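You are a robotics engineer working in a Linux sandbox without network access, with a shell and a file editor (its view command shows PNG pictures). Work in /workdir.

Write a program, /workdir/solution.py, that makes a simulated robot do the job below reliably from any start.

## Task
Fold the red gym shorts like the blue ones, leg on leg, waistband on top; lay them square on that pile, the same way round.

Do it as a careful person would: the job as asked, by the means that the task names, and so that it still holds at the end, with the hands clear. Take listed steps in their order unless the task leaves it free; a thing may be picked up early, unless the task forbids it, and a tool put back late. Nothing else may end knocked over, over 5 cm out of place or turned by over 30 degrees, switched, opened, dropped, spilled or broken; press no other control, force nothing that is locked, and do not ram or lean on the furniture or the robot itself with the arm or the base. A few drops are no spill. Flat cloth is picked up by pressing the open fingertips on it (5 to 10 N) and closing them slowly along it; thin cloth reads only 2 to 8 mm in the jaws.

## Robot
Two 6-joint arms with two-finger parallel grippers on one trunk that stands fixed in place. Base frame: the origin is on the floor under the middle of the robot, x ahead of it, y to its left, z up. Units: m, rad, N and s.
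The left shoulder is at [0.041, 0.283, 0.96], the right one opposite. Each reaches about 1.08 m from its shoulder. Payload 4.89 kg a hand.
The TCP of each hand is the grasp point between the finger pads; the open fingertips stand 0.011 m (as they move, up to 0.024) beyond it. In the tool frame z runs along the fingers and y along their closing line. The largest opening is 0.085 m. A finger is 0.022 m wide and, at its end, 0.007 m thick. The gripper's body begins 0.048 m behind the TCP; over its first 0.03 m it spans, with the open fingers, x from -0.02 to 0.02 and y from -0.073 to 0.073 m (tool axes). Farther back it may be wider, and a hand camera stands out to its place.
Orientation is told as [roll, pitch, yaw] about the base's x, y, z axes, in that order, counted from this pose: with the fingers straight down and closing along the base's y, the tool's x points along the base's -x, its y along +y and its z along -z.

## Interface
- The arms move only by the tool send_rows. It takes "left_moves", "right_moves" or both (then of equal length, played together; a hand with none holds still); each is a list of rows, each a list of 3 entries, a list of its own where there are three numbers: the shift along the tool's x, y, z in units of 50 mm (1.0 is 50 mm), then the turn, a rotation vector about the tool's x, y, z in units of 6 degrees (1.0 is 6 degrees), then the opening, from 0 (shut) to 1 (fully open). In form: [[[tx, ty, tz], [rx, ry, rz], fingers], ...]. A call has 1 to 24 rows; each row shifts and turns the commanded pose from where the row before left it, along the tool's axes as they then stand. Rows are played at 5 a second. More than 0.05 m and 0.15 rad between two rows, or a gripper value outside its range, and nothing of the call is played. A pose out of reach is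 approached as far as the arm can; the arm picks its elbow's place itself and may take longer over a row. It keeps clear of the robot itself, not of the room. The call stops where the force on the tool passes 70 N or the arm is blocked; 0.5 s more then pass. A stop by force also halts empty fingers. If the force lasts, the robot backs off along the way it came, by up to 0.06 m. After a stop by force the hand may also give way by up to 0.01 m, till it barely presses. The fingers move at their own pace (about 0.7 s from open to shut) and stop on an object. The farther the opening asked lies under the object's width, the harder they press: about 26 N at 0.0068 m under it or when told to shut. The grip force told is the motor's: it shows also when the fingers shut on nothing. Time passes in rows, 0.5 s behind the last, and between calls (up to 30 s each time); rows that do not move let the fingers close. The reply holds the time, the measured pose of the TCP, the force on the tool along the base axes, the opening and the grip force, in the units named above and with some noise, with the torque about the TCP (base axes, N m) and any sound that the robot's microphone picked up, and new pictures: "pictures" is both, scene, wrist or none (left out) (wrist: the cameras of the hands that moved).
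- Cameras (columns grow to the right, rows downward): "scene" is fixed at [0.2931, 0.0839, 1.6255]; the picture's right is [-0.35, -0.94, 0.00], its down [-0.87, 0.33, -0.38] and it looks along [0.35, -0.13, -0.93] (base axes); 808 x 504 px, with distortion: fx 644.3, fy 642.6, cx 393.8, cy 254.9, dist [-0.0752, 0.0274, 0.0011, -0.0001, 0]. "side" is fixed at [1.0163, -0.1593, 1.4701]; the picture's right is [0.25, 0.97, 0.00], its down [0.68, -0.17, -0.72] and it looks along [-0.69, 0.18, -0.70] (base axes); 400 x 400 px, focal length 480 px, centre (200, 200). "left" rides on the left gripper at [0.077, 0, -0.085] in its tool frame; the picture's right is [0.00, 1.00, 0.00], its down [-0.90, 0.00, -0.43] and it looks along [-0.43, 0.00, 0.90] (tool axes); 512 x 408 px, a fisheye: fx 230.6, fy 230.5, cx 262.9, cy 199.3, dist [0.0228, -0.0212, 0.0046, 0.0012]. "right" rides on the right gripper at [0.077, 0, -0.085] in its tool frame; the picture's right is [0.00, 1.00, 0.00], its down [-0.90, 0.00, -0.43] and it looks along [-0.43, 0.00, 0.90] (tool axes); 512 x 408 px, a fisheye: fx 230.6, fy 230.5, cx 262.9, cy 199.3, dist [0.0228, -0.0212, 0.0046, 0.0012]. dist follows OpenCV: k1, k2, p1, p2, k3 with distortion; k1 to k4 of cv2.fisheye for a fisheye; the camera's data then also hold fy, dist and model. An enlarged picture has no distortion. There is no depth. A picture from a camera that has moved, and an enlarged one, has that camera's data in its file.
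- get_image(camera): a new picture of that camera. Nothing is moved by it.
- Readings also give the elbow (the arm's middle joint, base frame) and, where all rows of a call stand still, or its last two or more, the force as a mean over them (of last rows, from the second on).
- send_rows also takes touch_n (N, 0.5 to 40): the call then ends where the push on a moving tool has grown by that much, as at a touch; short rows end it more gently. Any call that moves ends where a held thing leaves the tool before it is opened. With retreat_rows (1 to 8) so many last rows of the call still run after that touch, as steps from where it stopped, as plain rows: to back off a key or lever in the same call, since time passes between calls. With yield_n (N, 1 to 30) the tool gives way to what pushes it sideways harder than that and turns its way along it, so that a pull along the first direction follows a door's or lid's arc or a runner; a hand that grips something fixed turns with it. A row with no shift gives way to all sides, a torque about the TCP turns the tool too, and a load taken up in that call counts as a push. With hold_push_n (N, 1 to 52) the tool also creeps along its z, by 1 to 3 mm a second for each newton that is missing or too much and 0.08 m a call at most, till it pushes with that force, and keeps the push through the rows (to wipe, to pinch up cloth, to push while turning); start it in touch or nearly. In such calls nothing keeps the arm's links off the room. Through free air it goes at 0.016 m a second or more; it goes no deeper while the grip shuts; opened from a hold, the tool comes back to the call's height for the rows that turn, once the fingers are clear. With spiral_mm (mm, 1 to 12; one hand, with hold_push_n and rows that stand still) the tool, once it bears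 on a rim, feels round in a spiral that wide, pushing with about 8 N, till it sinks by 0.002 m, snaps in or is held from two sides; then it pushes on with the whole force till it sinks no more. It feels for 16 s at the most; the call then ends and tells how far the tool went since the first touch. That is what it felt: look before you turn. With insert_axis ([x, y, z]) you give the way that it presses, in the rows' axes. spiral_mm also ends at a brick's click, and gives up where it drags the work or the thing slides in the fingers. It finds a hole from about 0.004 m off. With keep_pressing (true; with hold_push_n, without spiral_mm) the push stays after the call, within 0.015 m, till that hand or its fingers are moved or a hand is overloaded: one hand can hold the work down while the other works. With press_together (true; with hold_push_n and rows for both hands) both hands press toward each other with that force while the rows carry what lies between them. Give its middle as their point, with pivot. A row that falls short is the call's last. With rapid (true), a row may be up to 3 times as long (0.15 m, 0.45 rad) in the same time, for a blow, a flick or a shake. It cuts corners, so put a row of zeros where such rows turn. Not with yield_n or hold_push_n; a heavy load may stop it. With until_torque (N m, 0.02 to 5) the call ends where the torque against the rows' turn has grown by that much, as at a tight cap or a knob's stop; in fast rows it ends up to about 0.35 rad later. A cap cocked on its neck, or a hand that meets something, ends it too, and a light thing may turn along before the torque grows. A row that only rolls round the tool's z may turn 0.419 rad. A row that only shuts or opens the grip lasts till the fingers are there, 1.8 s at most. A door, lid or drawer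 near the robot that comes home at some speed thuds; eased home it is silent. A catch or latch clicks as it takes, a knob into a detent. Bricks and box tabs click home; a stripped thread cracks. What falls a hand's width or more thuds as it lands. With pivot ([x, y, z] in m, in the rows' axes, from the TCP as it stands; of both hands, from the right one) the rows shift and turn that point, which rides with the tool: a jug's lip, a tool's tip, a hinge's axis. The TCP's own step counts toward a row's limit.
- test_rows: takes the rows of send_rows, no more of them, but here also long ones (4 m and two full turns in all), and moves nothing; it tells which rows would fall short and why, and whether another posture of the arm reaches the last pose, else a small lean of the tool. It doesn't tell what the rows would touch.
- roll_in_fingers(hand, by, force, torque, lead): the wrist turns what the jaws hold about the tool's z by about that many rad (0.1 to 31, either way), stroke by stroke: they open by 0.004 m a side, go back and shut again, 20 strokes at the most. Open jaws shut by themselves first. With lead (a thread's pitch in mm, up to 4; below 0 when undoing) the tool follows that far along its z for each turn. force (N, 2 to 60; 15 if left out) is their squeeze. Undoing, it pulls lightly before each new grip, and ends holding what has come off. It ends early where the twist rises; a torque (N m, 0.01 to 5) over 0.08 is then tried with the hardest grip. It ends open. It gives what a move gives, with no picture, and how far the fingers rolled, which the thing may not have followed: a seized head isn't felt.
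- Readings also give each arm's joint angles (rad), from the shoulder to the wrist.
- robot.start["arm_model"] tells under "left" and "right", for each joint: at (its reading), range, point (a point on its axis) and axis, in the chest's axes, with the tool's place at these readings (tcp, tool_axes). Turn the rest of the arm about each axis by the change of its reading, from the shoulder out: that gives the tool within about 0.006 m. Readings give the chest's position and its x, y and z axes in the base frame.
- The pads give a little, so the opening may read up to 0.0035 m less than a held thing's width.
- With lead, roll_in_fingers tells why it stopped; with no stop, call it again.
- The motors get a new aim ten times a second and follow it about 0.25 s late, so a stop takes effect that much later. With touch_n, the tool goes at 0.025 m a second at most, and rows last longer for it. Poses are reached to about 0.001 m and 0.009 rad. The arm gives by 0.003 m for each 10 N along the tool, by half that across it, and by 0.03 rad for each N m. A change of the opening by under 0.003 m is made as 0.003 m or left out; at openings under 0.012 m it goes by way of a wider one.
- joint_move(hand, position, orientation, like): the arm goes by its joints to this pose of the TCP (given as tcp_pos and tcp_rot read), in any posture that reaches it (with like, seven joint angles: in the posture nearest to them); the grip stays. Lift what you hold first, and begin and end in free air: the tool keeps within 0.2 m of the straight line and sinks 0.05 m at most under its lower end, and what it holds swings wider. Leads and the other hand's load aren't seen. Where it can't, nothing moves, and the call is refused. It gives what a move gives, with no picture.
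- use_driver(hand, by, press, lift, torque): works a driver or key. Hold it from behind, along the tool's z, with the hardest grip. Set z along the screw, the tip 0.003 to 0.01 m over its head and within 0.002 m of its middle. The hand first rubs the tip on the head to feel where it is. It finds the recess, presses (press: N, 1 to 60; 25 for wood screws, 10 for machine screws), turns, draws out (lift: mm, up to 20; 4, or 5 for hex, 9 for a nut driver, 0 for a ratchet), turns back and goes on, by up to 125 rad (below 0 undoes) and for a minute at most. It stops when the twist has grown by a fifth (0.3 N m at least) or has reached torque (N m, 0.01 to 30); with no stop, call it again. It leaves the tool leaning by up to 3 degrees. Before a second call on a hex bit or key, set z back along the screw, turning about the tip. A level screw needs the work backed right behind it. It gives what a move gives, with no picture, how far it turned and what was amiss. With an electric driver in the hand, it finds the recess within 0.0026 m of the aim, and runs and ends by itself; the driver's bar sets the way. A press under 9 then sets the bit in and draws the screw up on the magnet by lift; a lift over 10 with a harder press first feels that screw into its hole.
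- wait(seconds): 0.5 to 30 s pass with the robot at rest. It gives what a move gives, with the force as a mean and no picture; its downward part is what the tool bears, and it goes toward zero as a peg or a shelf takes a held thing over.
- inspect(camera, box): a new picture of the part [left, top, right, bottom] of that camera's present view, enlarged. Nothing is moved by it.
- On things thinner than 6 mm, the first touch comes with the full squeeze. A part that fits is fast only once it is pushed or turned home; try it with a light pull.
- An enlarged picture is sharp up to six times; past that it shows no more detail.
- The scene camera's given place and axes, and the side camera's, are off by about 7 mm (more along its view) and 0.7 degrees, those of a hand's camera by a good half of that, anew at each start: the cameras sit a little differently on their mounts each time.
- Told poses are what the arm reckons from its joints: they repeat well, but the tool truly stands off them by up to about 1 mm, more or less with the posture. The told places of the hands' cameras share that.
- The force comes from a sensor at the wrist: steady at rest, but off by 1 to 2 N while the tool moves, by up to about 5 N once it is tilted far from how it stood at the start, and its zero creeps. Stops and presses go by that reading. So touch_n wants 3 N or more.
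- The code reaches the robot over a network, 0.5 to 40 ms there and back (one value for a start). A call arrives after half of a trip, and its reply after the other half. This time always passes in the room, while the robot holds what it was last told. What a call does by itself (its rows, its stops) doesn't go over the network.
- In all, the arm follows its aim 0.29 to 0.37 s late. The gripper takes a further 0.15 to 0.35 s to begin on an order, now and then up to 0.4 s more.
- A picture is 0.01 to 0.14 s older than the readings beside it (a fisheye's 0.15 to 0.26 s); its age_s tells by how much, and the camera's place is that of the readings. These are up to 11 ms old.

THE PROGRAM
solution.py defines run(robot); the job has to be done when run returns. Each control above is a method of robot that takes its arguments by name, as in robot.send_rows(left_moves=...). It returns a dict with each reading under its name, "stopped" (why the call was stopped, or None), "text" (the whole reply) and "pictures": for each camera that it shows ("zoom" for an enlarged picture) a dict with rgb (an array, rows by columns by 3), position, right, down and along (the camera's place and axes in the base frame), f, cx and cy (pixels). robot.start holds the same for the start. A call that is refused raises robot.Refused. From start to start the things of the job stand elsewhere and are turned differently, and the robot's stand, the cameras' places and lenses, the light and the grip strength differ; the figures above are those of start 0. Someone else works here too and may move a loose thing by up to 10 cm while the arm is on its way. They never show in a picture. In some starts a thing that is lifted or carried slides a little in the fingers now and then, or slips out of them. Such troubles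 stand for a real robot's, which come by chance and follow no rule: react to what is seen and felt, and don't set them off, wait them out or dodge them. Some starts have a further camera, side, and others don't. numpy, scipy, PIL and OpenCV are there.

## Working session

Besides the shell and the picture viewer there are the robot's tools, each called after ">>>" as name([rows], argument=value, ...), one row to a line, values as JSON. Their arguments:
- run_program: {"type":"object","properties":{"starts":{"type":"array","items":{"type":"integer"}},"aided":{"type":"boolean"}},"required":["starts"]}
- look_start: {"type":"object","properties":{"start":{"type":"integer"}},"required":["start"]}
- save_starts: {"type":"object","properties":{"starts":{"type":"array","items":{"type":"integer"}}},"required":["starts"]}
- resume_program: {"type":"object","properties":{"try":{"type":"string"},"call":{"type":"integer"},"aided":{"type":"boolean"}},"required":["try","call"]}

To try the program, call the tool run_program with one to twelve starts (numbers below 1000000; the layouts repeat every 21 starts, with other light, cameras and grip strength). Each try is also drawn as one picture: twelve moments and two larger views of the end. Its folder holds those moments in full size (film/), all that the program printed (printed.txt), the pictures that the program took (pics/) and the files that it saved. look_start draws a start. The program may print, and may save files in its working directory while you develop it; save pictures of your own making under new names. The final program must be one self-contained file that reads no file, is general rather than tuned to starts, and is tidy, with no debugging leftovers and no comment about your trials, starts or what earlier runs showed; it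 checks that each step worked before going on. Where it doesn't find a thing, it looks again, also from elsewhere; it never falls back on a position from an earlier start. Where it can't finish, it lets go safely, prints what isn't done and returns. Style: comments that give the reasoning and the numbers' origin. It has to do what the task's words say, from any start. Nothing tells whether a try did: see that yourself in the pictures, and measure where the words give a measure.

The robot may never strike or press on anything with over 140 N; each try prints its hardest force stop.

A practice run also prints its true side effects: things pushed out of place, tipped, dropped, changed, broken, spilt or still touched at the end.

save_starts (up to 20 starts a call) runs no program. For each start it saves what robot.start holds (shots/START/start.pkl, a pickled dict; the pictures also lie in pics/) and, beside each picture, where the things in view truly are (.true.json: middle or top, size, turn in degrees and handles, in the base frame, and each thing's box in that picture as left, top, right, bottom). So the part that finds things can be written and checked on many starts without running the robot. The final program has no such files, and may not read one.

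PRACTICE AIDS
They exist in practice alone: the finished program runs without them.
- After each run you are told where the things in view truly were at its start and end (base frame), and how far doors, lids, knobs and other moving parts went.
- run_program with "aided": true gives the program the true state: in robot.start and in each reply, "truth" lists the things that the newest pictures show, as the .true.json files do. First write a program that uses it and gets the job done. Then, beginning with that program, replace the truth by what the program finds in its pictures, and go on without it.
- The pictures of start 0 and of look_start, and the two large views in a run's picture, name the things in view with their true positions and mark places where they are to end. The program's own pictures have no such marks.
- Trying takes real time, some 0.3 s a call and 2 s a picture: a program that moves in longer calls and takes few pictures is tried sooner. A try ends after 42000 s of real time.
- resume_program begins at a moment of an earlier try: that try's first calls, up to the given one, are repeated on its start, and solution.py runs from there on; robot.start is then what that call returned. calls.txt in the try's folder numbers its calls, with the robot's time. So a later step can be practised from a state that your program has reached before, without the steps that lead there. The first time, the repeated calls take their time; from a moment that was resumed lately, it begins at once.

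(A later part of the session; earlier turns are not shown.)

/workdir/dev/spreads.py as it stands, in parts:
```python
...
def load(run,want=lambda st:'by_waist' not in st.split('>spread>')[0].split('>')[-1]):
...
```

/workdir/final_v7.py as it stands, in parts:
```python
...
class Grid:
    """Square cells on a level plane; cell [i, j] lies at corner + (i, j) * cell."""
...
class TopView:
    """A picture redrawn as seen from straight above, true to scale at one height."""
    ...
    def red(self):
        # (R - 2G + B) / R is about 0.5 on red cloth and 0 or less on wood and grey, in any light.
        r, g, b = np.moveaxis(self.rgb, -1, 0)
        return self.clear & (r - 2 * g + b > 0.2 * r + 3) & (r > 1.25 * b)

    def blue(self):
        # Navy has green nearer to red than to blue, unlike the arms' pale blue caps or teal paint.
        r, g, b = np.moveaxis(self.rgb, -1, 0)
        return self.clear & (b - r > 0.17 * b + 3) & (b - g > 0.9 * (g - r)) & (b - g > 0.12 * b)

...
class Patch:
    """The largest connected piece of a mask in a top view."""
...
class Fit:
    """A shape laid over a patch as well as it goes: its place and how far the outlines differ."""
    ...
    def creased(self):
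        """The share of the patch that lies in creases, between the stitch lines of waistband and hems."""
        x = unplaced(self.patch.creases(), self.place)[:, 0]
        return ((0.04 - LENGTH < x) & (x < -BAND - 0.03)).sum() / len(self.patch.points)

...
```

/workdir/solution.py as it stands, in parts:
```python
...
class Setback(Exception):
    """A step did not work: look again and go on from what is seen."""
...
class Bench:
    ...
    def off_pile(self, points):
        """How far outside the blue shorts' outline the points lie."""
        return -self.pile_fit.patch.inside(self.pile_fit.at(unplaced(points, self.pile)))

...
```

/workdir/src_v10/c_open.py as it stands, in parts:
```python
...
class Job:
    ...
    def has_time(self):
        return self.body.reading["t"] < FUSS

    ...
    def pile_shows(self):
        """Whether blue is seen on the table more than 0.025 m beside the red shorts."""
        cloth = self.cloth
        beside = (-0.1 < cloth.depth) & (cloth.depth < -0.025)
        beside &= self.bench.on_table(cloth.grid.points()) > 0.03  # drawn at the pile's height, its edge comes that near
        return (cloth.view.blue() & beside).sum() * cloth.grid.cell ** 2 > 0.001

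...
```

```bash
cd /workdir; sed -n 330,660p src/c_open.py; cat src/d_run.py
```

```text
            stops.append(self.over({hand: middle + SIDE[hand] * half for hand in HANDS}, height))
        self.carry(*stops, settle=2)

    # ---- opening the shorts out

    def spread(self, place, side, widest, shape):
        """Hang the cloth between both hands, pull it taut, swing it out and lay it on the table."""
        start, height = SWING_END + SWING, 0.07 - shape[:, 0].min()
        self.hang(self.abreast(place, side, self.span(), start), height)
        # 5 N is twice the shorts' weight: enough to straighten the edge between the hands.
        self.carry(self.over(self.abreast(place, side, max(widest, self.span()), start), height), touch_n=5)
        print("span", self.span().round(3))  # DEV
        swing = ((start - 0.03, height), (SWING_END, height), (SWING_END, height - 0.06), (-0.125, 0.09))
        draw = ((-0.06, 0.035), (-0.02, 0.013))  # slowly, or the cloth slides on and wrinkles when the hands stop
        span = 0.98 * self.span()
        for way, speed in ((swing, SWING_SPEED), (draw, 0.15)):
            self.carry(*(self.over(self.abreast(place, side, span, x), z) for x, z in way), speed=speed)
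        self.bench.let_go(HANDS)
        cloth, self.place = self.look(placed(shape, place)), place
        if self.bench.off_tray(cloth.outline).min() < 0.02 and self.bench.off_tray(cloth.middle) > 0.1:
            self.bench.look_at_pile()  # the cloth has brushed the tray, and may have shifted it

    def loose_corners(self, hand):
        """The cloth's corners that this hand can pinch, sharpest first."""
        corners = [point for point, _ in self.cloth.corners(widest=3.1)
                   if self.pinchable(point + 0.032 * self.cloth.inward(point)) and self.bench.spare(hand, point) > -0.02]
        if not corners:
            raise Setback("no corner of the shorts is within reach")
        return np.array(corners)

    def way_up(self, hand, spot):
        """Clears the way for one hand and returns it: up first, so that nothing is dragged, then over that spot."""
        bench, start, rest = self.bench, self.body.pose(hand), {OTHER[hand]: self.bench.rest(OTHER[hand])}
        if not bench.arrived(rest):
            bench.travel(rest)
        return [pose_at(start, max(start[2], bench.top + 0.4), start[3]), pose_at(spot, bench.top + HANG, start[3])]

    def trail(self, holder, taker):
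        """Hang the cloth from one hand and draw it out on the table, so that the corner that hung
        lowest lies bare at the far end; the taker pinches that corner."""
        bench, (length, low) = self.bench, (0.55, 0.09) if taker == holder else (0.46, 0.3)
        place, yaw = self.planner.trail(holder, taker, length), self.body.pose(holder)[3]
        self.carry(*({holder: pose} for pose in self.way_up(holder, placed((SWING, 0), place))), settle=2)
        self.carry(*({holder: pose_at(placed((x, 0), place), bench.top + height, yaw)}
                     for x, height in ((0, HANG), (0, HANG - 0.06), (length, low))), speed=SWING_SPEED)
        if taker == holder:
            bench.let_go([holder])
        view = bench.view(placed([(0, 0), (0.2, 0)], place), 0.14)
        tip = Patch(view, view.red())
        if tip.area < 0.005:
            raise Setback("the shorts' loose end is not to be seen")
        self.cloth = tip
        corners = self.loose_corners(taker)
        self.take(self.corner_tries({taker: corners[np.argmin(unplaced(corners, place)[:, 0])]}))

    def put_down(self):
        """Lower whatever is held onto the free table and let it go."""
        bench, holders = self.bench, self.holders()
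        if not holders:
            return
        spots = {hand: self.planner.trail(hand, hand, 0.0)[:2] for hand in holders}
        hand, spot = max(spots.items(), key=lambda choice: bench.room(choice[1]))
        bench.let_go([OTHER[hand]])
        way = self.way_up(hand, spot)
        self.body.move({hand: way}, settle=4)
        self.body.move({hand: [raised(way[-1], HOVER - HANG)]})
        bench.let_go([hand])
        self.look(spot, 0.35)

    def shake_out(self):
        """Whatever point the shorts hang from, a corner hangs lowest. Taking the lowest point twice
        gives two far corners, between which the shorts fall open."""
        if self.has_time():
            self.count["waist"] = 0
        if len(self.holders()) == 2 or self.setbacks > 1:
            self.put_down()
        if self.holders():
            hand = self.holders()[0]
            self.bench.let_go([OTHER[hand]])
        else:
            cramped = abs(self.bench.pushed - self.aside) > 0.03
            if cramped and self.setbacks < 2 and self.planner.way_is_free(self.cloth, self.aside):
                self.move_tray(self.aside)
            hand = self.bench.nearest_hand(self.cloth.middle)
            corners = self.loose_corners(hand)
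            self.take(self.corner_tries({hand: corners[self.setbacks % len(corners)]}))
            self.trail(hand, hand)
        self.trail(hand, OTHER[hand])
        self.spread(*self.planner.by_corners()[:2], 0.66, UPSIDE_DOWN)
        self.state = "spread"

    def spread_by_corners(self, one, other):
        hands, room = self.bench.share(one, other)
        if room < -0.01:
            return self.shake_out()
        place, side, _ = self.planner.by_corners()
        corners = dict(zip(hands, (one, other)))
        self.take(self.corner_tries(corners), self.wrist_turns(corners, self.abreast(place, side, 0.58, 0)))
        self.spread(place, side, 0.66, UPSIDE_DOWN)
        self.state = "spread"

    def spread_by_tail(self):
        """Shorts that were held by a waist corner and a hem corner trail the other hem corner, nearer
        to the waist. That one and the farther held corner are the two hems, below which the waist hangs free."""
        outline = self.cloth.outline
        own = unplaced(outline, self.place)
        tail = outline[np.argmin(own[:, 0])]
        held = [outline[np.argmax(own @ (0.5, side))] for side in (1, -1)]
        self.spread_by_corners(tail, max(held, key=lambda corner: norm(corner - tail)))

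    def spread_by_waist(self, ends):
        hands, room = self.bench.share(*ends)
        if room < -0.01:
            return self.shake_out()
        place, side, _ = self.planner.by_waist()
        corners, band = dict(zip(hands, ends)), unit(ends[1] - ends[0])
        down = left_of(band)  # the outline runs anticlockwise
        # Closing across the band pleats it lengthwise, which springs open again and leaves the corners square.
        tries = [(opening, {hand: (end + inset * way * band + (opening / 2 + 0.005) * down, angle_of(down))
                            for hand, end, way in zip(hands, ends, (1, -1))})
                 for opening, inset in ((0.036, 0.015), (0.05, 0.022), (0.06, 0.035))]
        self.take(tries, self.wrist_turns(corners, self.abreast(place, side, 2 * WAIST, 0)))
        self.spread(place, side, 2 * WAIST, OPEN)
        self.state = "open"
        self.count["waist"] += 1

    # ---- folding

    def fold_legs(self, fit):
        """Carry one side seam over onto the other. The hands rise and sink as far as they go across,
        so the cloth hangs plumb from them; at the top they look where the lower leg now lies."""
        bench, mirror = self.bench, np.array([1, self.bench.side])
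        over = fit.way((0, bench.side))
        edges = [fit.edge(grip * mirror * [1, -1], (0, -bench.side)) for grip in SEAM_GRIPS]
        costs = self.planner.fold_costs(fit.place[None])[..., 0]
        pull, hands = PULLS[np.argmin(costs) // 2], (HANDS, HANDS[::-1])[np.argmin(costs) % 2]
        # Shut in one row, with one finger outside the seam, the jaws gather a pleat thin enough to spring open.
        self.take([(PINCH_OPENING, {hand: (edge + inset * over, angle_of(over)) for hand, edge in zip(hands, edges)})
                   for inset in (0.012, 0.022)], pace=PINCH_OPENING)
        place, poses = fit.place - np.r_[pull * over, 0], np.array([self.body.pose(hand) for hand in hands])
        grips = unplaced(poses[:, :2], fit.place)
        # A pull ends short by what the pleats have taken up, and with the hem ahead by as much as the legs splay.
        lead = np.r_[0.03 * over, 0.18 * bench.side] * (pull > 0)
        starts, tops, widths = placed(grips, place + lead), placed(grips * [1, 0], place), np.abs(grips[:, 1])

        def stop(points, heights, slant=0.0, turn=0.0):
            return {hand: pose_at(point, bench.top + height, pose[3] + turn, -slant * along(angle_of(over) + turn))
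                    for hand, point, height, pose in zip(hands, points, np.broadcast_to(heights, 2), poses)}

        drawn = [stop(poses[:, :2] - 0.01 * over, 0.02), stop(starts, 0.035, turn=lead[2])] if pull else []
        self.carry(*drawn, stop((starts + tops) / 2, 0.62 * widths), stop(tops, widths - 0.015), speed=0.2, settle=1)
        # Let go, the edge in the jaws falls forward, and the loose hem farther than the waist.
        ends = self.lower_seam(fit, place, hands) - np.outer((0.021, 0.031), over)
        turn = wrap(angle_of(ends[1] - ends[0]) - angle_of(grips[1] - grips[0]) - place[2])
        ends = placed(grips - grips[0], np.r_[ends[0], place[2] + turn])
        for slant in (0.7, 0.45, 0.2, 0.0):  # the fingers end up pointing back along the cloth, if the other arm allows
            stops = [stop((tops + ends) / 2, 0.52 * widths, 0.8 * slant, turn / 2), stop(ends, 0.025, slant, turn)]
            if not bench.clash({hand: [stop[hand] for stop in stops] for hand in HANDS}):
                break
        print("fold", hands, pull, slant, starts.round(2).tolist(), (unplaced(ends, place) * mirror - SEAM_GRIPS + [0, 0.02]).round(3).tolist())  # DEV
        self.carry(*stops, speed=0.2)
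        bench.let_go(HANDS)
        half = Fit(self.look(placed(HALF * mirror, place), 0.07, 0.008), HALF * mirror, place + [0, 0, turn])
        print("seen half", half.place.round(3), np.round([half.cover, half.mean, half.worst, half.creased()], 3))  # DEV
        self.count["legs"] += 1
        # Each 0.01 m by which one seam misses the other adds 2 % to the area that they cover.
        if half.worst > 0.025 + 0.005 * self.count["legs"] or half.cover > 1.04 + 0.015 * self.count["legs"]:
            raise Setback("the legs do not lie on each other")
        if half.creased() > 0.03 + 0.015 * self.count["legs"]:  # the upper leg's edge alone makes up to 0.03
            raise Setback("the upper leg does not lie smooth")
        self.state, self.place = "halved", half.place

    def lower_seam(self, fit, place, hands):
        """The spots of the lower leg's seam that match those in the hands. That half of the shorts is
        expected at this place, but may have shifted and turned."""
        bench, mirror = self.bench, np.array([1, self.bench.side])
        grid = Grid(placed((-LENGTH / 2, bench.side * HIP), place), 0.35, 0.002)
        views = [TopView(bench.picture(hand), grid, bench.top + 0.004) for hand in hands]
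        rim = np.vstack([view.red_rim() for view in views])
        rim = rim[bench.side * unplaced(rim, place)[:, 1] > 0.09]  # farther in, the hanging half may be in front

        def gaps(at):
            return np.clip(self.cloth.inside(fit.at(unplaced(rim, at))), -0.025, 0.025)

        if len(rim) > 100:  # a rough search comes first, as the seam alone would fit at several places
            steps = np.linspace(-1, 1, 9)
            near = place + np.stack(np.meshgrid(0.1 * steps, 0.1 * steps, 0.24 * steps), -1).reshape(-1, 3)
            place = min(near, key=lambda at: np.abs(gaps(at)).mean())
            place = least_squares(gaps, place, loss="soft_l1", f_scale=0.003, x_scale=(1, 1, 4)).x

        def overhang(views, place, point, outward):
            found = (view.overhang(placed(point, place), placed(outward, place * [0, 0, 1])) for view in views)
            return next((far for far in found if far is not None and abs(far) < 0.04), 0.0)

        grips, band = SEAM_GRIPS * mirror, np.array([0, WAIST - 0.05]) * mirror
        across = [overhang(views[::order], place, grip, (0, bench.side)) for order, grip in zip((1, -1), grips)]
        up = overhang(views, place, band, (1, 0)) - overhang([self.cloth.view], fit.place, band * [1, -1], (1, 0))
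        print("lower", place.round(3), np.round(across, 3), round(up, 3), len(rim))  # DEV
        return placed(grips + np.c_[(up, up), across] * mirror, place)

    def slide(self, start, end):
        """Slide the halved shorts over the table as they lie: the fingertips grip cloth better than the table does."""
        shape, grips = HALF * [1, self.bench.side], SLIDE_GRIPS * [1, self.bench.side]
        end = np.r_[end[:2], start[2] + wrap(end[2] - start[2])]
        places = np.linspace(start, end, 6)
        hands = (HANDS, HANDS[::-1])[np.argmin(self.planner.grip_costs(places, [(grips, 0, 0.6)]).sum(1))]
        paths = {}
        for hand, grip in zip(hands, grips):
            yaw = self.body.wound(hand, placed(grip, places[3]), places[3, 2], np.pi) - places[3, 2]
            paths[hand] = [pose_at(placed(grip, place), self.bench.top, yaw + place[2]) for place in places]
        self.state = "heap"
        if not self.bench.rub(paths, 5):
            raise Setback("the halved shorts could not be slid")
        half = Fit(self.look(placed(shape, end), height=0.008), shape, end)
        print("slid", half.place.round(3), np.round([half.cover, half.mean, half.worst], 3))  # DEV
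        if half.worst > 0.035 + 0.005 * self.count["legs"]:
            raise Setback("sliding has rumpled the halved shorts")
        self.state, self.place = "halved", half.place

    def move_tray(self, pushed):
        """Push the tray, and see by what lies on it how far it went."""
        bench = self.bench
        covered = bench.off_tray(self.cloth.middle) < 0
        if not covered:
            bench.look_at_pile()
        pile, before, cloth = bench.pile, bench.pushed, self.cloth
        bench.push_tray(pushed)
        if covered:
            self.look(cloth.outline + (bench.pile - pile)[:2], height=ON_PILE)
            bench.pile = pile + np.r_[self.cloth.middle - cloth.middle, 0]
        else:
            bench.look_at_pile()
            self.look(cloth.outline)
        bench.pushed = before + unplaced(bench.pile[:2], pile)[1]

    def bring_together(self):
        """Get both the halved shorts and the pile within reach of both hands."""
        for nudge in (0.01, 0.018, 0.03):  # a slide may fall short, and a small table may have no better place
            place, lay_at = self.planner.for_laying(self.cloth, self.place)
            if place is not None:
                self.slide(self.place, place)
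            if abs(lay_at - self.bench.pushed) < 0.022:
                return self.bench.look_at_pile()
            if self.planner.way_is_free(self.cloth, lay_at, nudge):
                return self.move_tray(lay_at)
        raise Setback("the shorts lie in the tray's way")

    def lay_on_pile(self):
        """Lift the halved shorts by both ends of the cross fold, so that they fold by their own weight,
        and lay them on the pile with the legs leading: those end underneath, the waistband on top."""
        bench, mirror = self.bench, np.array([1, self.bench.side])
        self.bring_together()
        half = Fit(self.cloth, HALF * mirror, self.place)
        outward, up = half.way((0, bench.side)), half.way((1, 0))
        # Hanging legs draw inward a little; a fold that runs 8 mm askew swings them out again.
        crotch = half.edge((0.03 - FLAP, 0), (0, -bench.side)) - 0.022 * up
        seam = half.edge((-FLAP, bench.side * HIP), (0, bench.side))
        hands = self.planner.cross_hands()
        # The lower leg's pleat lies inside the upper one's, so it takes a wide pinch to get it between the pads.
        tries = [(opening, {hand: (edge + inset * way * outward, half.place[2])
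                            for hand, edge, way in zip(hands, (crotch, seam), (1, -1))})
                 for opening, inset in ((0.07, 0.025), (FULL_OPENING, 0.035))]
        # The cloth comes to rest 2 mm nearer to the waist and 3 mm nearer to the side seam than it is aimed.
        aim = np.array([-FLAP - 0.002, (HIP + TAUT) / 2 - 0.003])
        place = np.r_[placed(aim * mirror, bench.pile), bench.pile[2] + np.pi]
        side = bench.side * SIDE[hands[0]]
        turn = self.wrist_turns(dict(zip(hands, (crotch, seam))), self.abreast(place, side, HIP, 0))
        self.take(tries, turn, force=10, layers=4)
        span = self.span() + TAUT
        self.hang(self.abreast(place, side, span, -FLAP - DRAG), PILE_HEIGHT + FLAP + 0.02)
        # The hands go forward as far as they sink, and tip the pleat in their jaws forward, the way it is to fall.
        way = ((0.06 - FLAP, FLAP - 0.09, 0.0), (-0.07, 0.04, 0.4), (-0.03, 0.022, 0.6))
        self.carry(*(self.over(self.abreast(place, side, span, x), PILE_HEIGHT + height, -slant * along(place[2]))
                     for x, height, slant in way), speed=0.2)
        bench.let_go(HANDS)
        self.count["pile"] += 1
        self.check_pile(0.009 / self.count["pile"])  # a margin for the measure's own error, less with each new try
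        self.state = "done"

    def check_pile(self, margin):
        """Make sure that the red shorts' edges and size are within 0.025 m of the pile's, that nothing
        sticks out by 0.015 m, that no corner is missing, and that the pile is still under them."""
        bench, mirror = self.bench, np.array([1, self.bench.side])
        cloth = self.look(placed(FOLDED * mirror, bench.pile), height=ON_PILE)
        own = unplaced(cloth.outline, bench.pile) * mirror
        # The blue shorts measure 0.317 by 0.278 m, which is 6 mm more all round than their outline shows.
        beyond = np.r_[FOLDED.min(0) - own.min(0), own.max(0) - FOLDED.max(0)] - 0.006
        larger = beyond[:2] + beyond[2:]
        fit = Fit(cloth, FOLDED * mirror, bench.pile)
        print("RES beyond fold,crotch,waist,seam", (beyond + 0.006).round(3), "turn", round(fit.place[2] - bench.pile[2], 3), np.round([fit.cover, fit.mean, fit.worst, fit.creased()], 3), self.pile_shows())  # DEV
        askew = FLAP * abs(fit.place[2] - bench.pile[2])
        off = max(-beyond.min(), np.abs(larger).max(), askew, fit.worst - 0.017)  # soft corners are rounded by that much
        if off > 0.025 - margin or beyond.max() > 0.015 - margin / 3 or self.pile_shows():
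            raise Setback("the shorts do not lie square on the pile")
        # Inside those four edges, a hem may still reach into the notch beside the waistband.
        jut = bench.off_pile(cloth.outline).max()
        if jut > 0.015 and self.has_time():
            self.count.clear()  # so that the next round's checks are as strict as the first one's
            raise Setback(f"part of the shorts sticks out by {1000 * jut:.0f} mm")
        print(f"The shorts lie folded on the pile, each edge within {1000 * np.abs(beyond).max():.0f} mm of the pile's; "
              f"they reach at most {1000 * jut:.0f} mm past the blue outline.")

    def pile_shows(self):
        """Whether blue is seen on the table more than 0.025 m beside the red shorts."""
        cloth = self.cloth
        beside = (-0.1 < cloth.depth) & (cloth.depth < -0.025)
        beside &= self.bench.on_table(cloth.grid.points()) > 0.03  # drawn at the pile's height, its edge comes that near
        return (cloth.view.blue() & beside).sum() * cloth.grid.cell ** 2 > 0.001

    def tidy_up(self):
        """Leave the hands empty and clear, and the tray where it stood."""
        bench = self.bench
        for _ in range(3):
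            try:
                self.put_down()
                if abs(bench.pushed) > 0.015:
                    self.move_tray(0.0)
            except (Setback, Failed) as trouble:
                print(f"While tidying up: {trouble}.")
        if abs(bench.pushed) > 0.04:
            print("Not done: the tray is not back where it stood.")
        if self.state == "done" and self.pile_shows():
            print("Not done: the shorts have shifted on the pile.")
        self.body.opening.update(dict.fromkeys(HANDS, FULL_OPENING))
        bench.travel({hand: bench.rest(hand) for hand in HANDS})


def run(robot):
    job = Job(robot)
    try:
        job.do()
    except (Failed, Setback) as trouble:
        print(f"Not done: the red shorts do not lie folded on the pile, as {trouble}.")
    finally:
        job.tidy_up()
```

```bash
cd /workdir; cat src/b2_pattern.py | sed -n 20,74p; for d in runs/040_* runs/039* runs/038* runs/037* runs/035*; do echo $d $(stat -c '%y' $d/solution.py $d/calls.txt $d/film.png $(ls -tr $d/pics/*.png | head -1) | cut -c12-19) $(tail -1 $d/calls.txt); done; for l in 3 4; do echo layout $l; for d in runs/0[23]*_start*; do n=${d##*start}; n=${n%%_*}; [ $((n%21)) = $l ] && echo -n "$d $(tail -1 $d/calls.txt | cut -d' ' -f2); "; done; echo; done
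```

```text
        self.patch, self.shape = patch, shape
        self.grid = Grid((-0.25, 0), 0.6, 0.003)
        mask = self.grid.filled(shape)
        self.depth, rim, seen = self.grid.depth(mask), resampled(shape, 0.012), patch.outline[::3]

        def gaps(place):
            return np.r_[patch.inside(placed(rim, place)), self.grid.sample(self.depth, unplaced(seen, place))]

        guesses = [guess]
        if guess is None:
            middle = self.grid.points()[mask].mean(0)
            guesses = [np.r_[patch.middle - placed(middle, (0, 0, turn)), turn] for turn in np.arange(24) * np.pi / 12]
            guesses = sorted(guesses, key=lambda place: np.abs(gaps(place)).mean())[:6]
        best = min((least_squares(gaps, place, loss="soft_l1", f_scale=0.004, x_scale=(1, 1, 4), max_nfev=25)
                    for place in guesses), key=lambda result: result.cost)
        self.place, self.mean, self.worst = best.x, np.abs(best.fun).mean(), np.abs(best.fun).max()
        self.cover = patch.area / (mask.sum() * self.grid.cell ** 2)

    def at(self, points):
        return placed(points, self.place)

    def way(self, direction):
        return placed(unit(direction), (0, 0, self.place[2]))

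    def creased(self):
        """The share of the patch that lies in creases, between the stitch lines of waistband and hems."""
        x = unplaced(self.patch.creases(), self.place)[:, 0]
        return ((0.04 - LENGTH < x) & (x < -BAND - 0.03)).sum() / len(self.patch.points)

    def corner(self, point, outward):
        """The patch's own corner near that corner of the shape."""
        outline = self.patch.outline
        distance = norm(outline - self.at(point))
        near = outline[distance < distance.min() + 0.05]
        return near[np.argmax(near @ self.way(outward))]

    def edge(self, point, outward):
        """Where the patch's own edge crosses the line through that point of the shape."""
        line = self.at(point) + np.arange(-0.06, 0.06, 0.001)[:, None] * self.way(outward)
        return line[np.argmin(np.abs(self.patch.inside(line)))]


def trailing_waist(patch, place):
    """The waist's corners in shorts that were laid down by two points (moving along the place's x),
    if these were the legs: then the crotch makes a notch in the edge between them. Else None."""
    own = unplaced(patch.outline, place)
    across = np.arange(own[:, 1].min(), own[:, 1].max(), 0.01)
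    held = np.array([own[np.abs(own[:, 1] - y) < 0.01, 0].max() for y in across])
    notch = np.minimum(np.maximum.accumulate(held), np.maximum.accumulate(held[::-1])[::-1]) - held
    corners = [np.argmax(own @ (-1, 0.6 * side)) for side in (1, -1)]
    slope, width = np.abs(own[corners[0]] - own[corners[1]])
    # The notch is 0.03 to 0.08 m deep. The waist may hang in pleats, at less than half its width.
    if notch[np.abs(across) < 0.1].max(initial=0) > 0.022 and 0.13 < width < 2 * WAIST + 0.03 and slope < 0.45 * width:
        return patch.outline[corners]
    return None
runs/040_start2240 15:19:43 00:00:00 00:00:00 00:00:00 1032 2843.8 s send_rows
runs/040_start2241 15:19:45 00:00:00 00:00:00 00:00:00 108 269.1 s send_rows
runs/040_start2242 15:19:27 00:00:00 00:00:00 00:00:00 1050 2896.0 s send_rows
runs/040_start2243 15:19:27 00:00:00 00:00:00 00:00:00 106 258.1 s send_rows
runs/040_start2244 15:19:27 00:00:00 00:00:00 00:00:00 683 1842.0 s send_rows
runs/040_start2245 15:19:27 00:00:00 00:00:00 00:00:00 387 1007.0 s send_rows
runs/040_start2246 15:19:44 00:00:00 00:00:00 00:00:00 279 754.0 s send_rows
runs/040_start2247 15:19:26 00:00:00 00:00:00 00:00:00 428 1094.2 s send_rows
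runs/040_start2248 15:19:26 00:00:00 00:00:00 00:00:00 233 592.0 s send_rows
runs/040_start2249 15:19:45 00:00:00 00:00:00 00:00:00 159 415.4 s send_rows
runs/039_start2226 15:00:09 00:00:00 00:00:00 00:00:00 187 456.9 s get_image
runs/038_start2226 14:05:37 00:00:00 00:00:00 00:00:00 177 445.9 s send_rows
runs/037*
runs/035_start2205 09:35:41 00:00:00 00:00:00 00:00:00 232 595.4 s get_image
layout 3
runs/022_start1011 473.1; runs/024_start1032 527.6; runs/025_start2103 538.3; runs/026_start2124 1115.1; runs/027_start2145 ; runs/028_start2166 299.4; runs/029_start2145 370.1; runs/032_start2208 303.2; 
layout 4
runs/022_start1012 350.6; runs/026_start2125 525.2; runs/029_start2188 424.1; runs/032_start2209 278.4; ls: cannot access 'runs/037*/pics/*.png': No such file or directory
stat: cannot statx 'runs/037*/solution.py': No such file or directory
stat: cannot statx 'runs/037*/calls.txt': No such file or directory
stat: cannot statx 'runs/037*/film.png': No such file or directory
tail: cannot open 'runs/037*/calls.txt' for reading: No such file or directory
tail: cannot open 'runs/027_start2145/calls.txt' for reading: No such file or directory
```

```bash
cd /workdir; cat > dev/crease_end.py <<'E'
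import cv2,glob,json,sys,numpy as np
sys.path.insert(0,'/workdir')
import final_v7 as S
from PIL import Image
from multiprocessing import Pool
def cam(p):
    c=json.load(open(p[:-4]+'.json'));c={k:(np.array(v) if isinstance(v,list) else v) for k,v in c.items()};c['rgb']=np.array(Image.open(p).convert('RGB'));return c
def one(d):
    if 'lie folded on the pile, each' not in open(d+'/printed.txt').read(): return d,[]
    ps=[p for p in sorted(glob.glob(d+'/pics/*.png'),key=lambda p:int(p.split('/')[-1].split('_')[0])) if 'left' in p or 'right' in p][::-1]
    out=[]
    for p in ps[:4]:
        c=cam(p);m=c['position'][:2]+c['along'][:2]*(c['position'][2]-0.78)/-c['along'][2]
        v=S.TopView(c,S.Grid(m,0.6,0.002),0.798)
        if v.blue().sum()*4e-6>0.045 and out: break
        r=S.Patch(v,v.red())
        if 0.05<r.area<0.088 and r.whole:
            f=min((S.Fit(r,S.FOLDED*[1,s]) for s in(1,-1)),key=lambda f:f.mean)
            out.append(round(float(f.creased()),3))
    return d,out
with Pool(4) as P:
    for d,o in P.imap(one,sorted(glob.glob('runs/040_*')+glob.glob('runs/036_*')+glob.glob('runs/032_*'))[::-1]): print(d,o,flush=True)
E
time OMP_NUM_THREADS=1 timeout 100 python dev/crease_end.py
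```

```text
runs/040_start2249 [0.035, 0.029]
runs/040_start2248 [0.057, 0.035]
runs/040_start2247 [0.061, 0.034]
runs/040_start2246 [0.064]
runs/040_start2245 [0.03]
runs/040_start2244 [0.037, 0.048]
runs/040_start2243 [0.054, 0.045]
runs/040_start2242 []
runs/040_start2241 [0.048]
runs/040_start2240 [0.126, 0.135]
runs/036_start2235 [0.078, 0.073]
runs/036_start2233 [0.053, 0.049]
runs/036_start2226 []
runs/036_start2225 [0.063]
runs/036_start2224 [0.072]
runs/036_start2223 [0.072, 0.076]
runs/036_start2222 [0.046, 0.029]
runs/036_start2221 [0.057, 0.055]
runs/036_start2220 [0.061]
runs/036_start2219 [0.039, 0.043]
runs/036_start2218 [0.043]
runs/036_start2217 [0.036, 0.033]
runs/032_start2216 [0.043]
runs/032_start2215 [0.095, 0.099]
runs/032_start2214 [0.053, 0.045]
runs/032_start2213 [0.062]
runs/032_start2212 [0.059, 0.057]
runs/032_start2211 [0.032, 0.039]
runs/032_start2210 [0.026]
runs/032_start2209 [0.05, 0.053]
runs/032_start2208 [0.087]
runs/032_start2207 [0.059, 0.05]
runs/032_start2206 [0.042, 0.032]
runs/032_start2205 []
real	0m7.315s
user	0m12.223s
sys	0m1.391s
```

```bash
cd /workdir; python - <<'E'
p='src/c_open.py';s=open(p).read()
old=s[s.index("        jut = bench.off_pile(cloth.outline).max()\n"):s.index("    def pile_shows(self):")]
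new='''        jut, flaw = bench.off_pile(cloth.outline).max(), None
        if jut > 0.015:
            flaw = f"part of the shorts sticks out by {1000 * jut:.1f} mm"
        elif fit.creased() > 0.1:  # the layers' edges alone make up to 0.08
            flaw = "the folded shorts are not smooth"
        if flaw and self.has_time():
            self.count.clear()  # so that the next round's checks are as strict as the first one's
            raise Setback(flaw)
        print(f"The shorts lie folded on the pile, each edge within {1000 * np.abs(beyond).max():.0f} mm of the pile's; "
              f"they reach at most {1000 * jut:.0f} mm past the blue outline.")
        if flaw:
            print(f"Not done neatly: {flaw}.")

'''
s=s.replace(old,new)
s=s.replace('''sticks out by 0.015 m, that no corner is missing, and that the pile is still under them."""''','''sticks out by 0.015 m, that they are smooth and lack no corner, and that the pile is still under them."""''')
open(p,'w').write(s)
E
./final.sh; cp solution.py final_v8.py; python -c "import solution" && diff final_v7.py solution.py; grep -c DEV solution.py
```

```text
1530c1530
<         sticks out by 0.015 m, that no corner is missing, and that the pile is still under them."""
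---
>         sticks out by 0.015 m, that they are smooth and lack no corner, and that the pile is still under them."""
1543,1544c1543,1548
<         jut = bench.off_pile(cloth.outline).max()
<         if jut > 0.015 and self.has_time():
---
>         jut, flaw = bench.off_pile(cloth.outline).max(), None
>         if jut > 0.015:
>             flaw = f"part of the shorts sticks out by {1000 * jut:.1f} mm"
>         elif fit.creased() > 0.1:  # the layers' edges alone make up to 0.08
>             flaw = "the folded shorts are not smooth"
>         if flaw and self.has_time():
1546c1550
<             raise Setback(f"part of the shorts sticks out by {1000 * jut:.0f} mm")
---
>             raise Setback(flaw)
1548a1553,1554
>         if flaw:
>             print(f"Not done neatly: {flaw}.")
0
```

>>> run_program(starts=[2250], aided=false)

```text
start 2250: the program ran to its end; ended at 493 s after 203 calls; force stops 0; side effects: none; picture: runs/041_start2250/film.png
truly, at the start (base frame, m): red gym shorts middle [0.744, -0.1, 0.782], its own corners (two of the hem, then the upper outer ends) [[0.779, -0.126, 0.751], [0.824, -0.011, 0.751], [0.729, 0.037, 0.756], [0.651, -0.068, 0.752]], the middle of its top edge [0.751, -0.02, 0.751], 19% lying open; folded blue shorts middle [0.726, 0.395, 0.778], turned 82.0 degrees; folded blue shorts middle [0.737, 0.391, 0.762], turned 80.0 degrees; linen tray middle [0.723, 0.392, 0.756], turned 81.0 degrees
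truly, at the end (base frame, m): red gym shorts middle [0.74, 0.379, 0.797], its own corners (two of the hem, then the upper outer ends) [[0.677, 0.551, 0.797], [0.73, 0.549, 0.787], [0.6, 0.432, 0.821], [0.593, 0.442, 0.8]], the middle of its top edge [0.575, 0.263, 0.792], 31% lying open
Going back a step: part of the shorts sticks out by 15.8 mm.
The shorts lie folded on the pile, each edge within 4 mm of the pile's; they reach at most 13 mm past the blue outline.
```

```bash
cd /workdir; python dev/tops2.py 041 2250 2>&1 | tail -2; cmp solution.py runs/041_start2250/solution.py && echo same; cat runs/040_*/printed.txt runs/041_*/printed.txt | grep "Going back" | sed 's/by [0-9.]* mm//' | sort | uniq -c
```

```text
2250 s/227_left.png s/239_left.png 2 beyond fold,y-,waist,y+ [3. 3. 6. 6.] max out 12, max in 6
   >> 2250 shift [ 2. -1.] turn -2.0 deg size [9. 9.] own-shape stick-out 10 at [-255.   -6.] | past blue 12 at [-67. 293.]
same
      4 Going back a step: no corner of the shorts is within reach.
      6 Going back a step: part of the shorts sticks out .
     10 Going back a step: the cloth slipped out of the fingers.
      2 Going back a step: the fingers did not get hold of the cloth.
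      3 Going back a step: the shorts do not lie square on the pile.
      8 Going back a step: the upper leg does not lie smooth.
```

View /tmp/a.png

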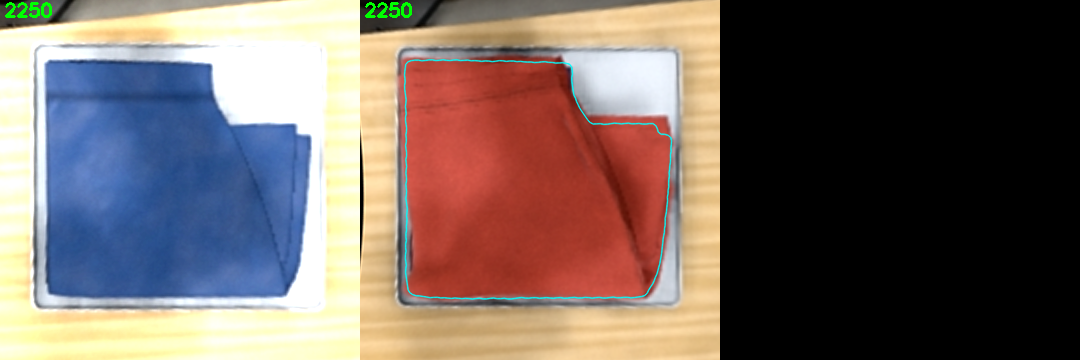

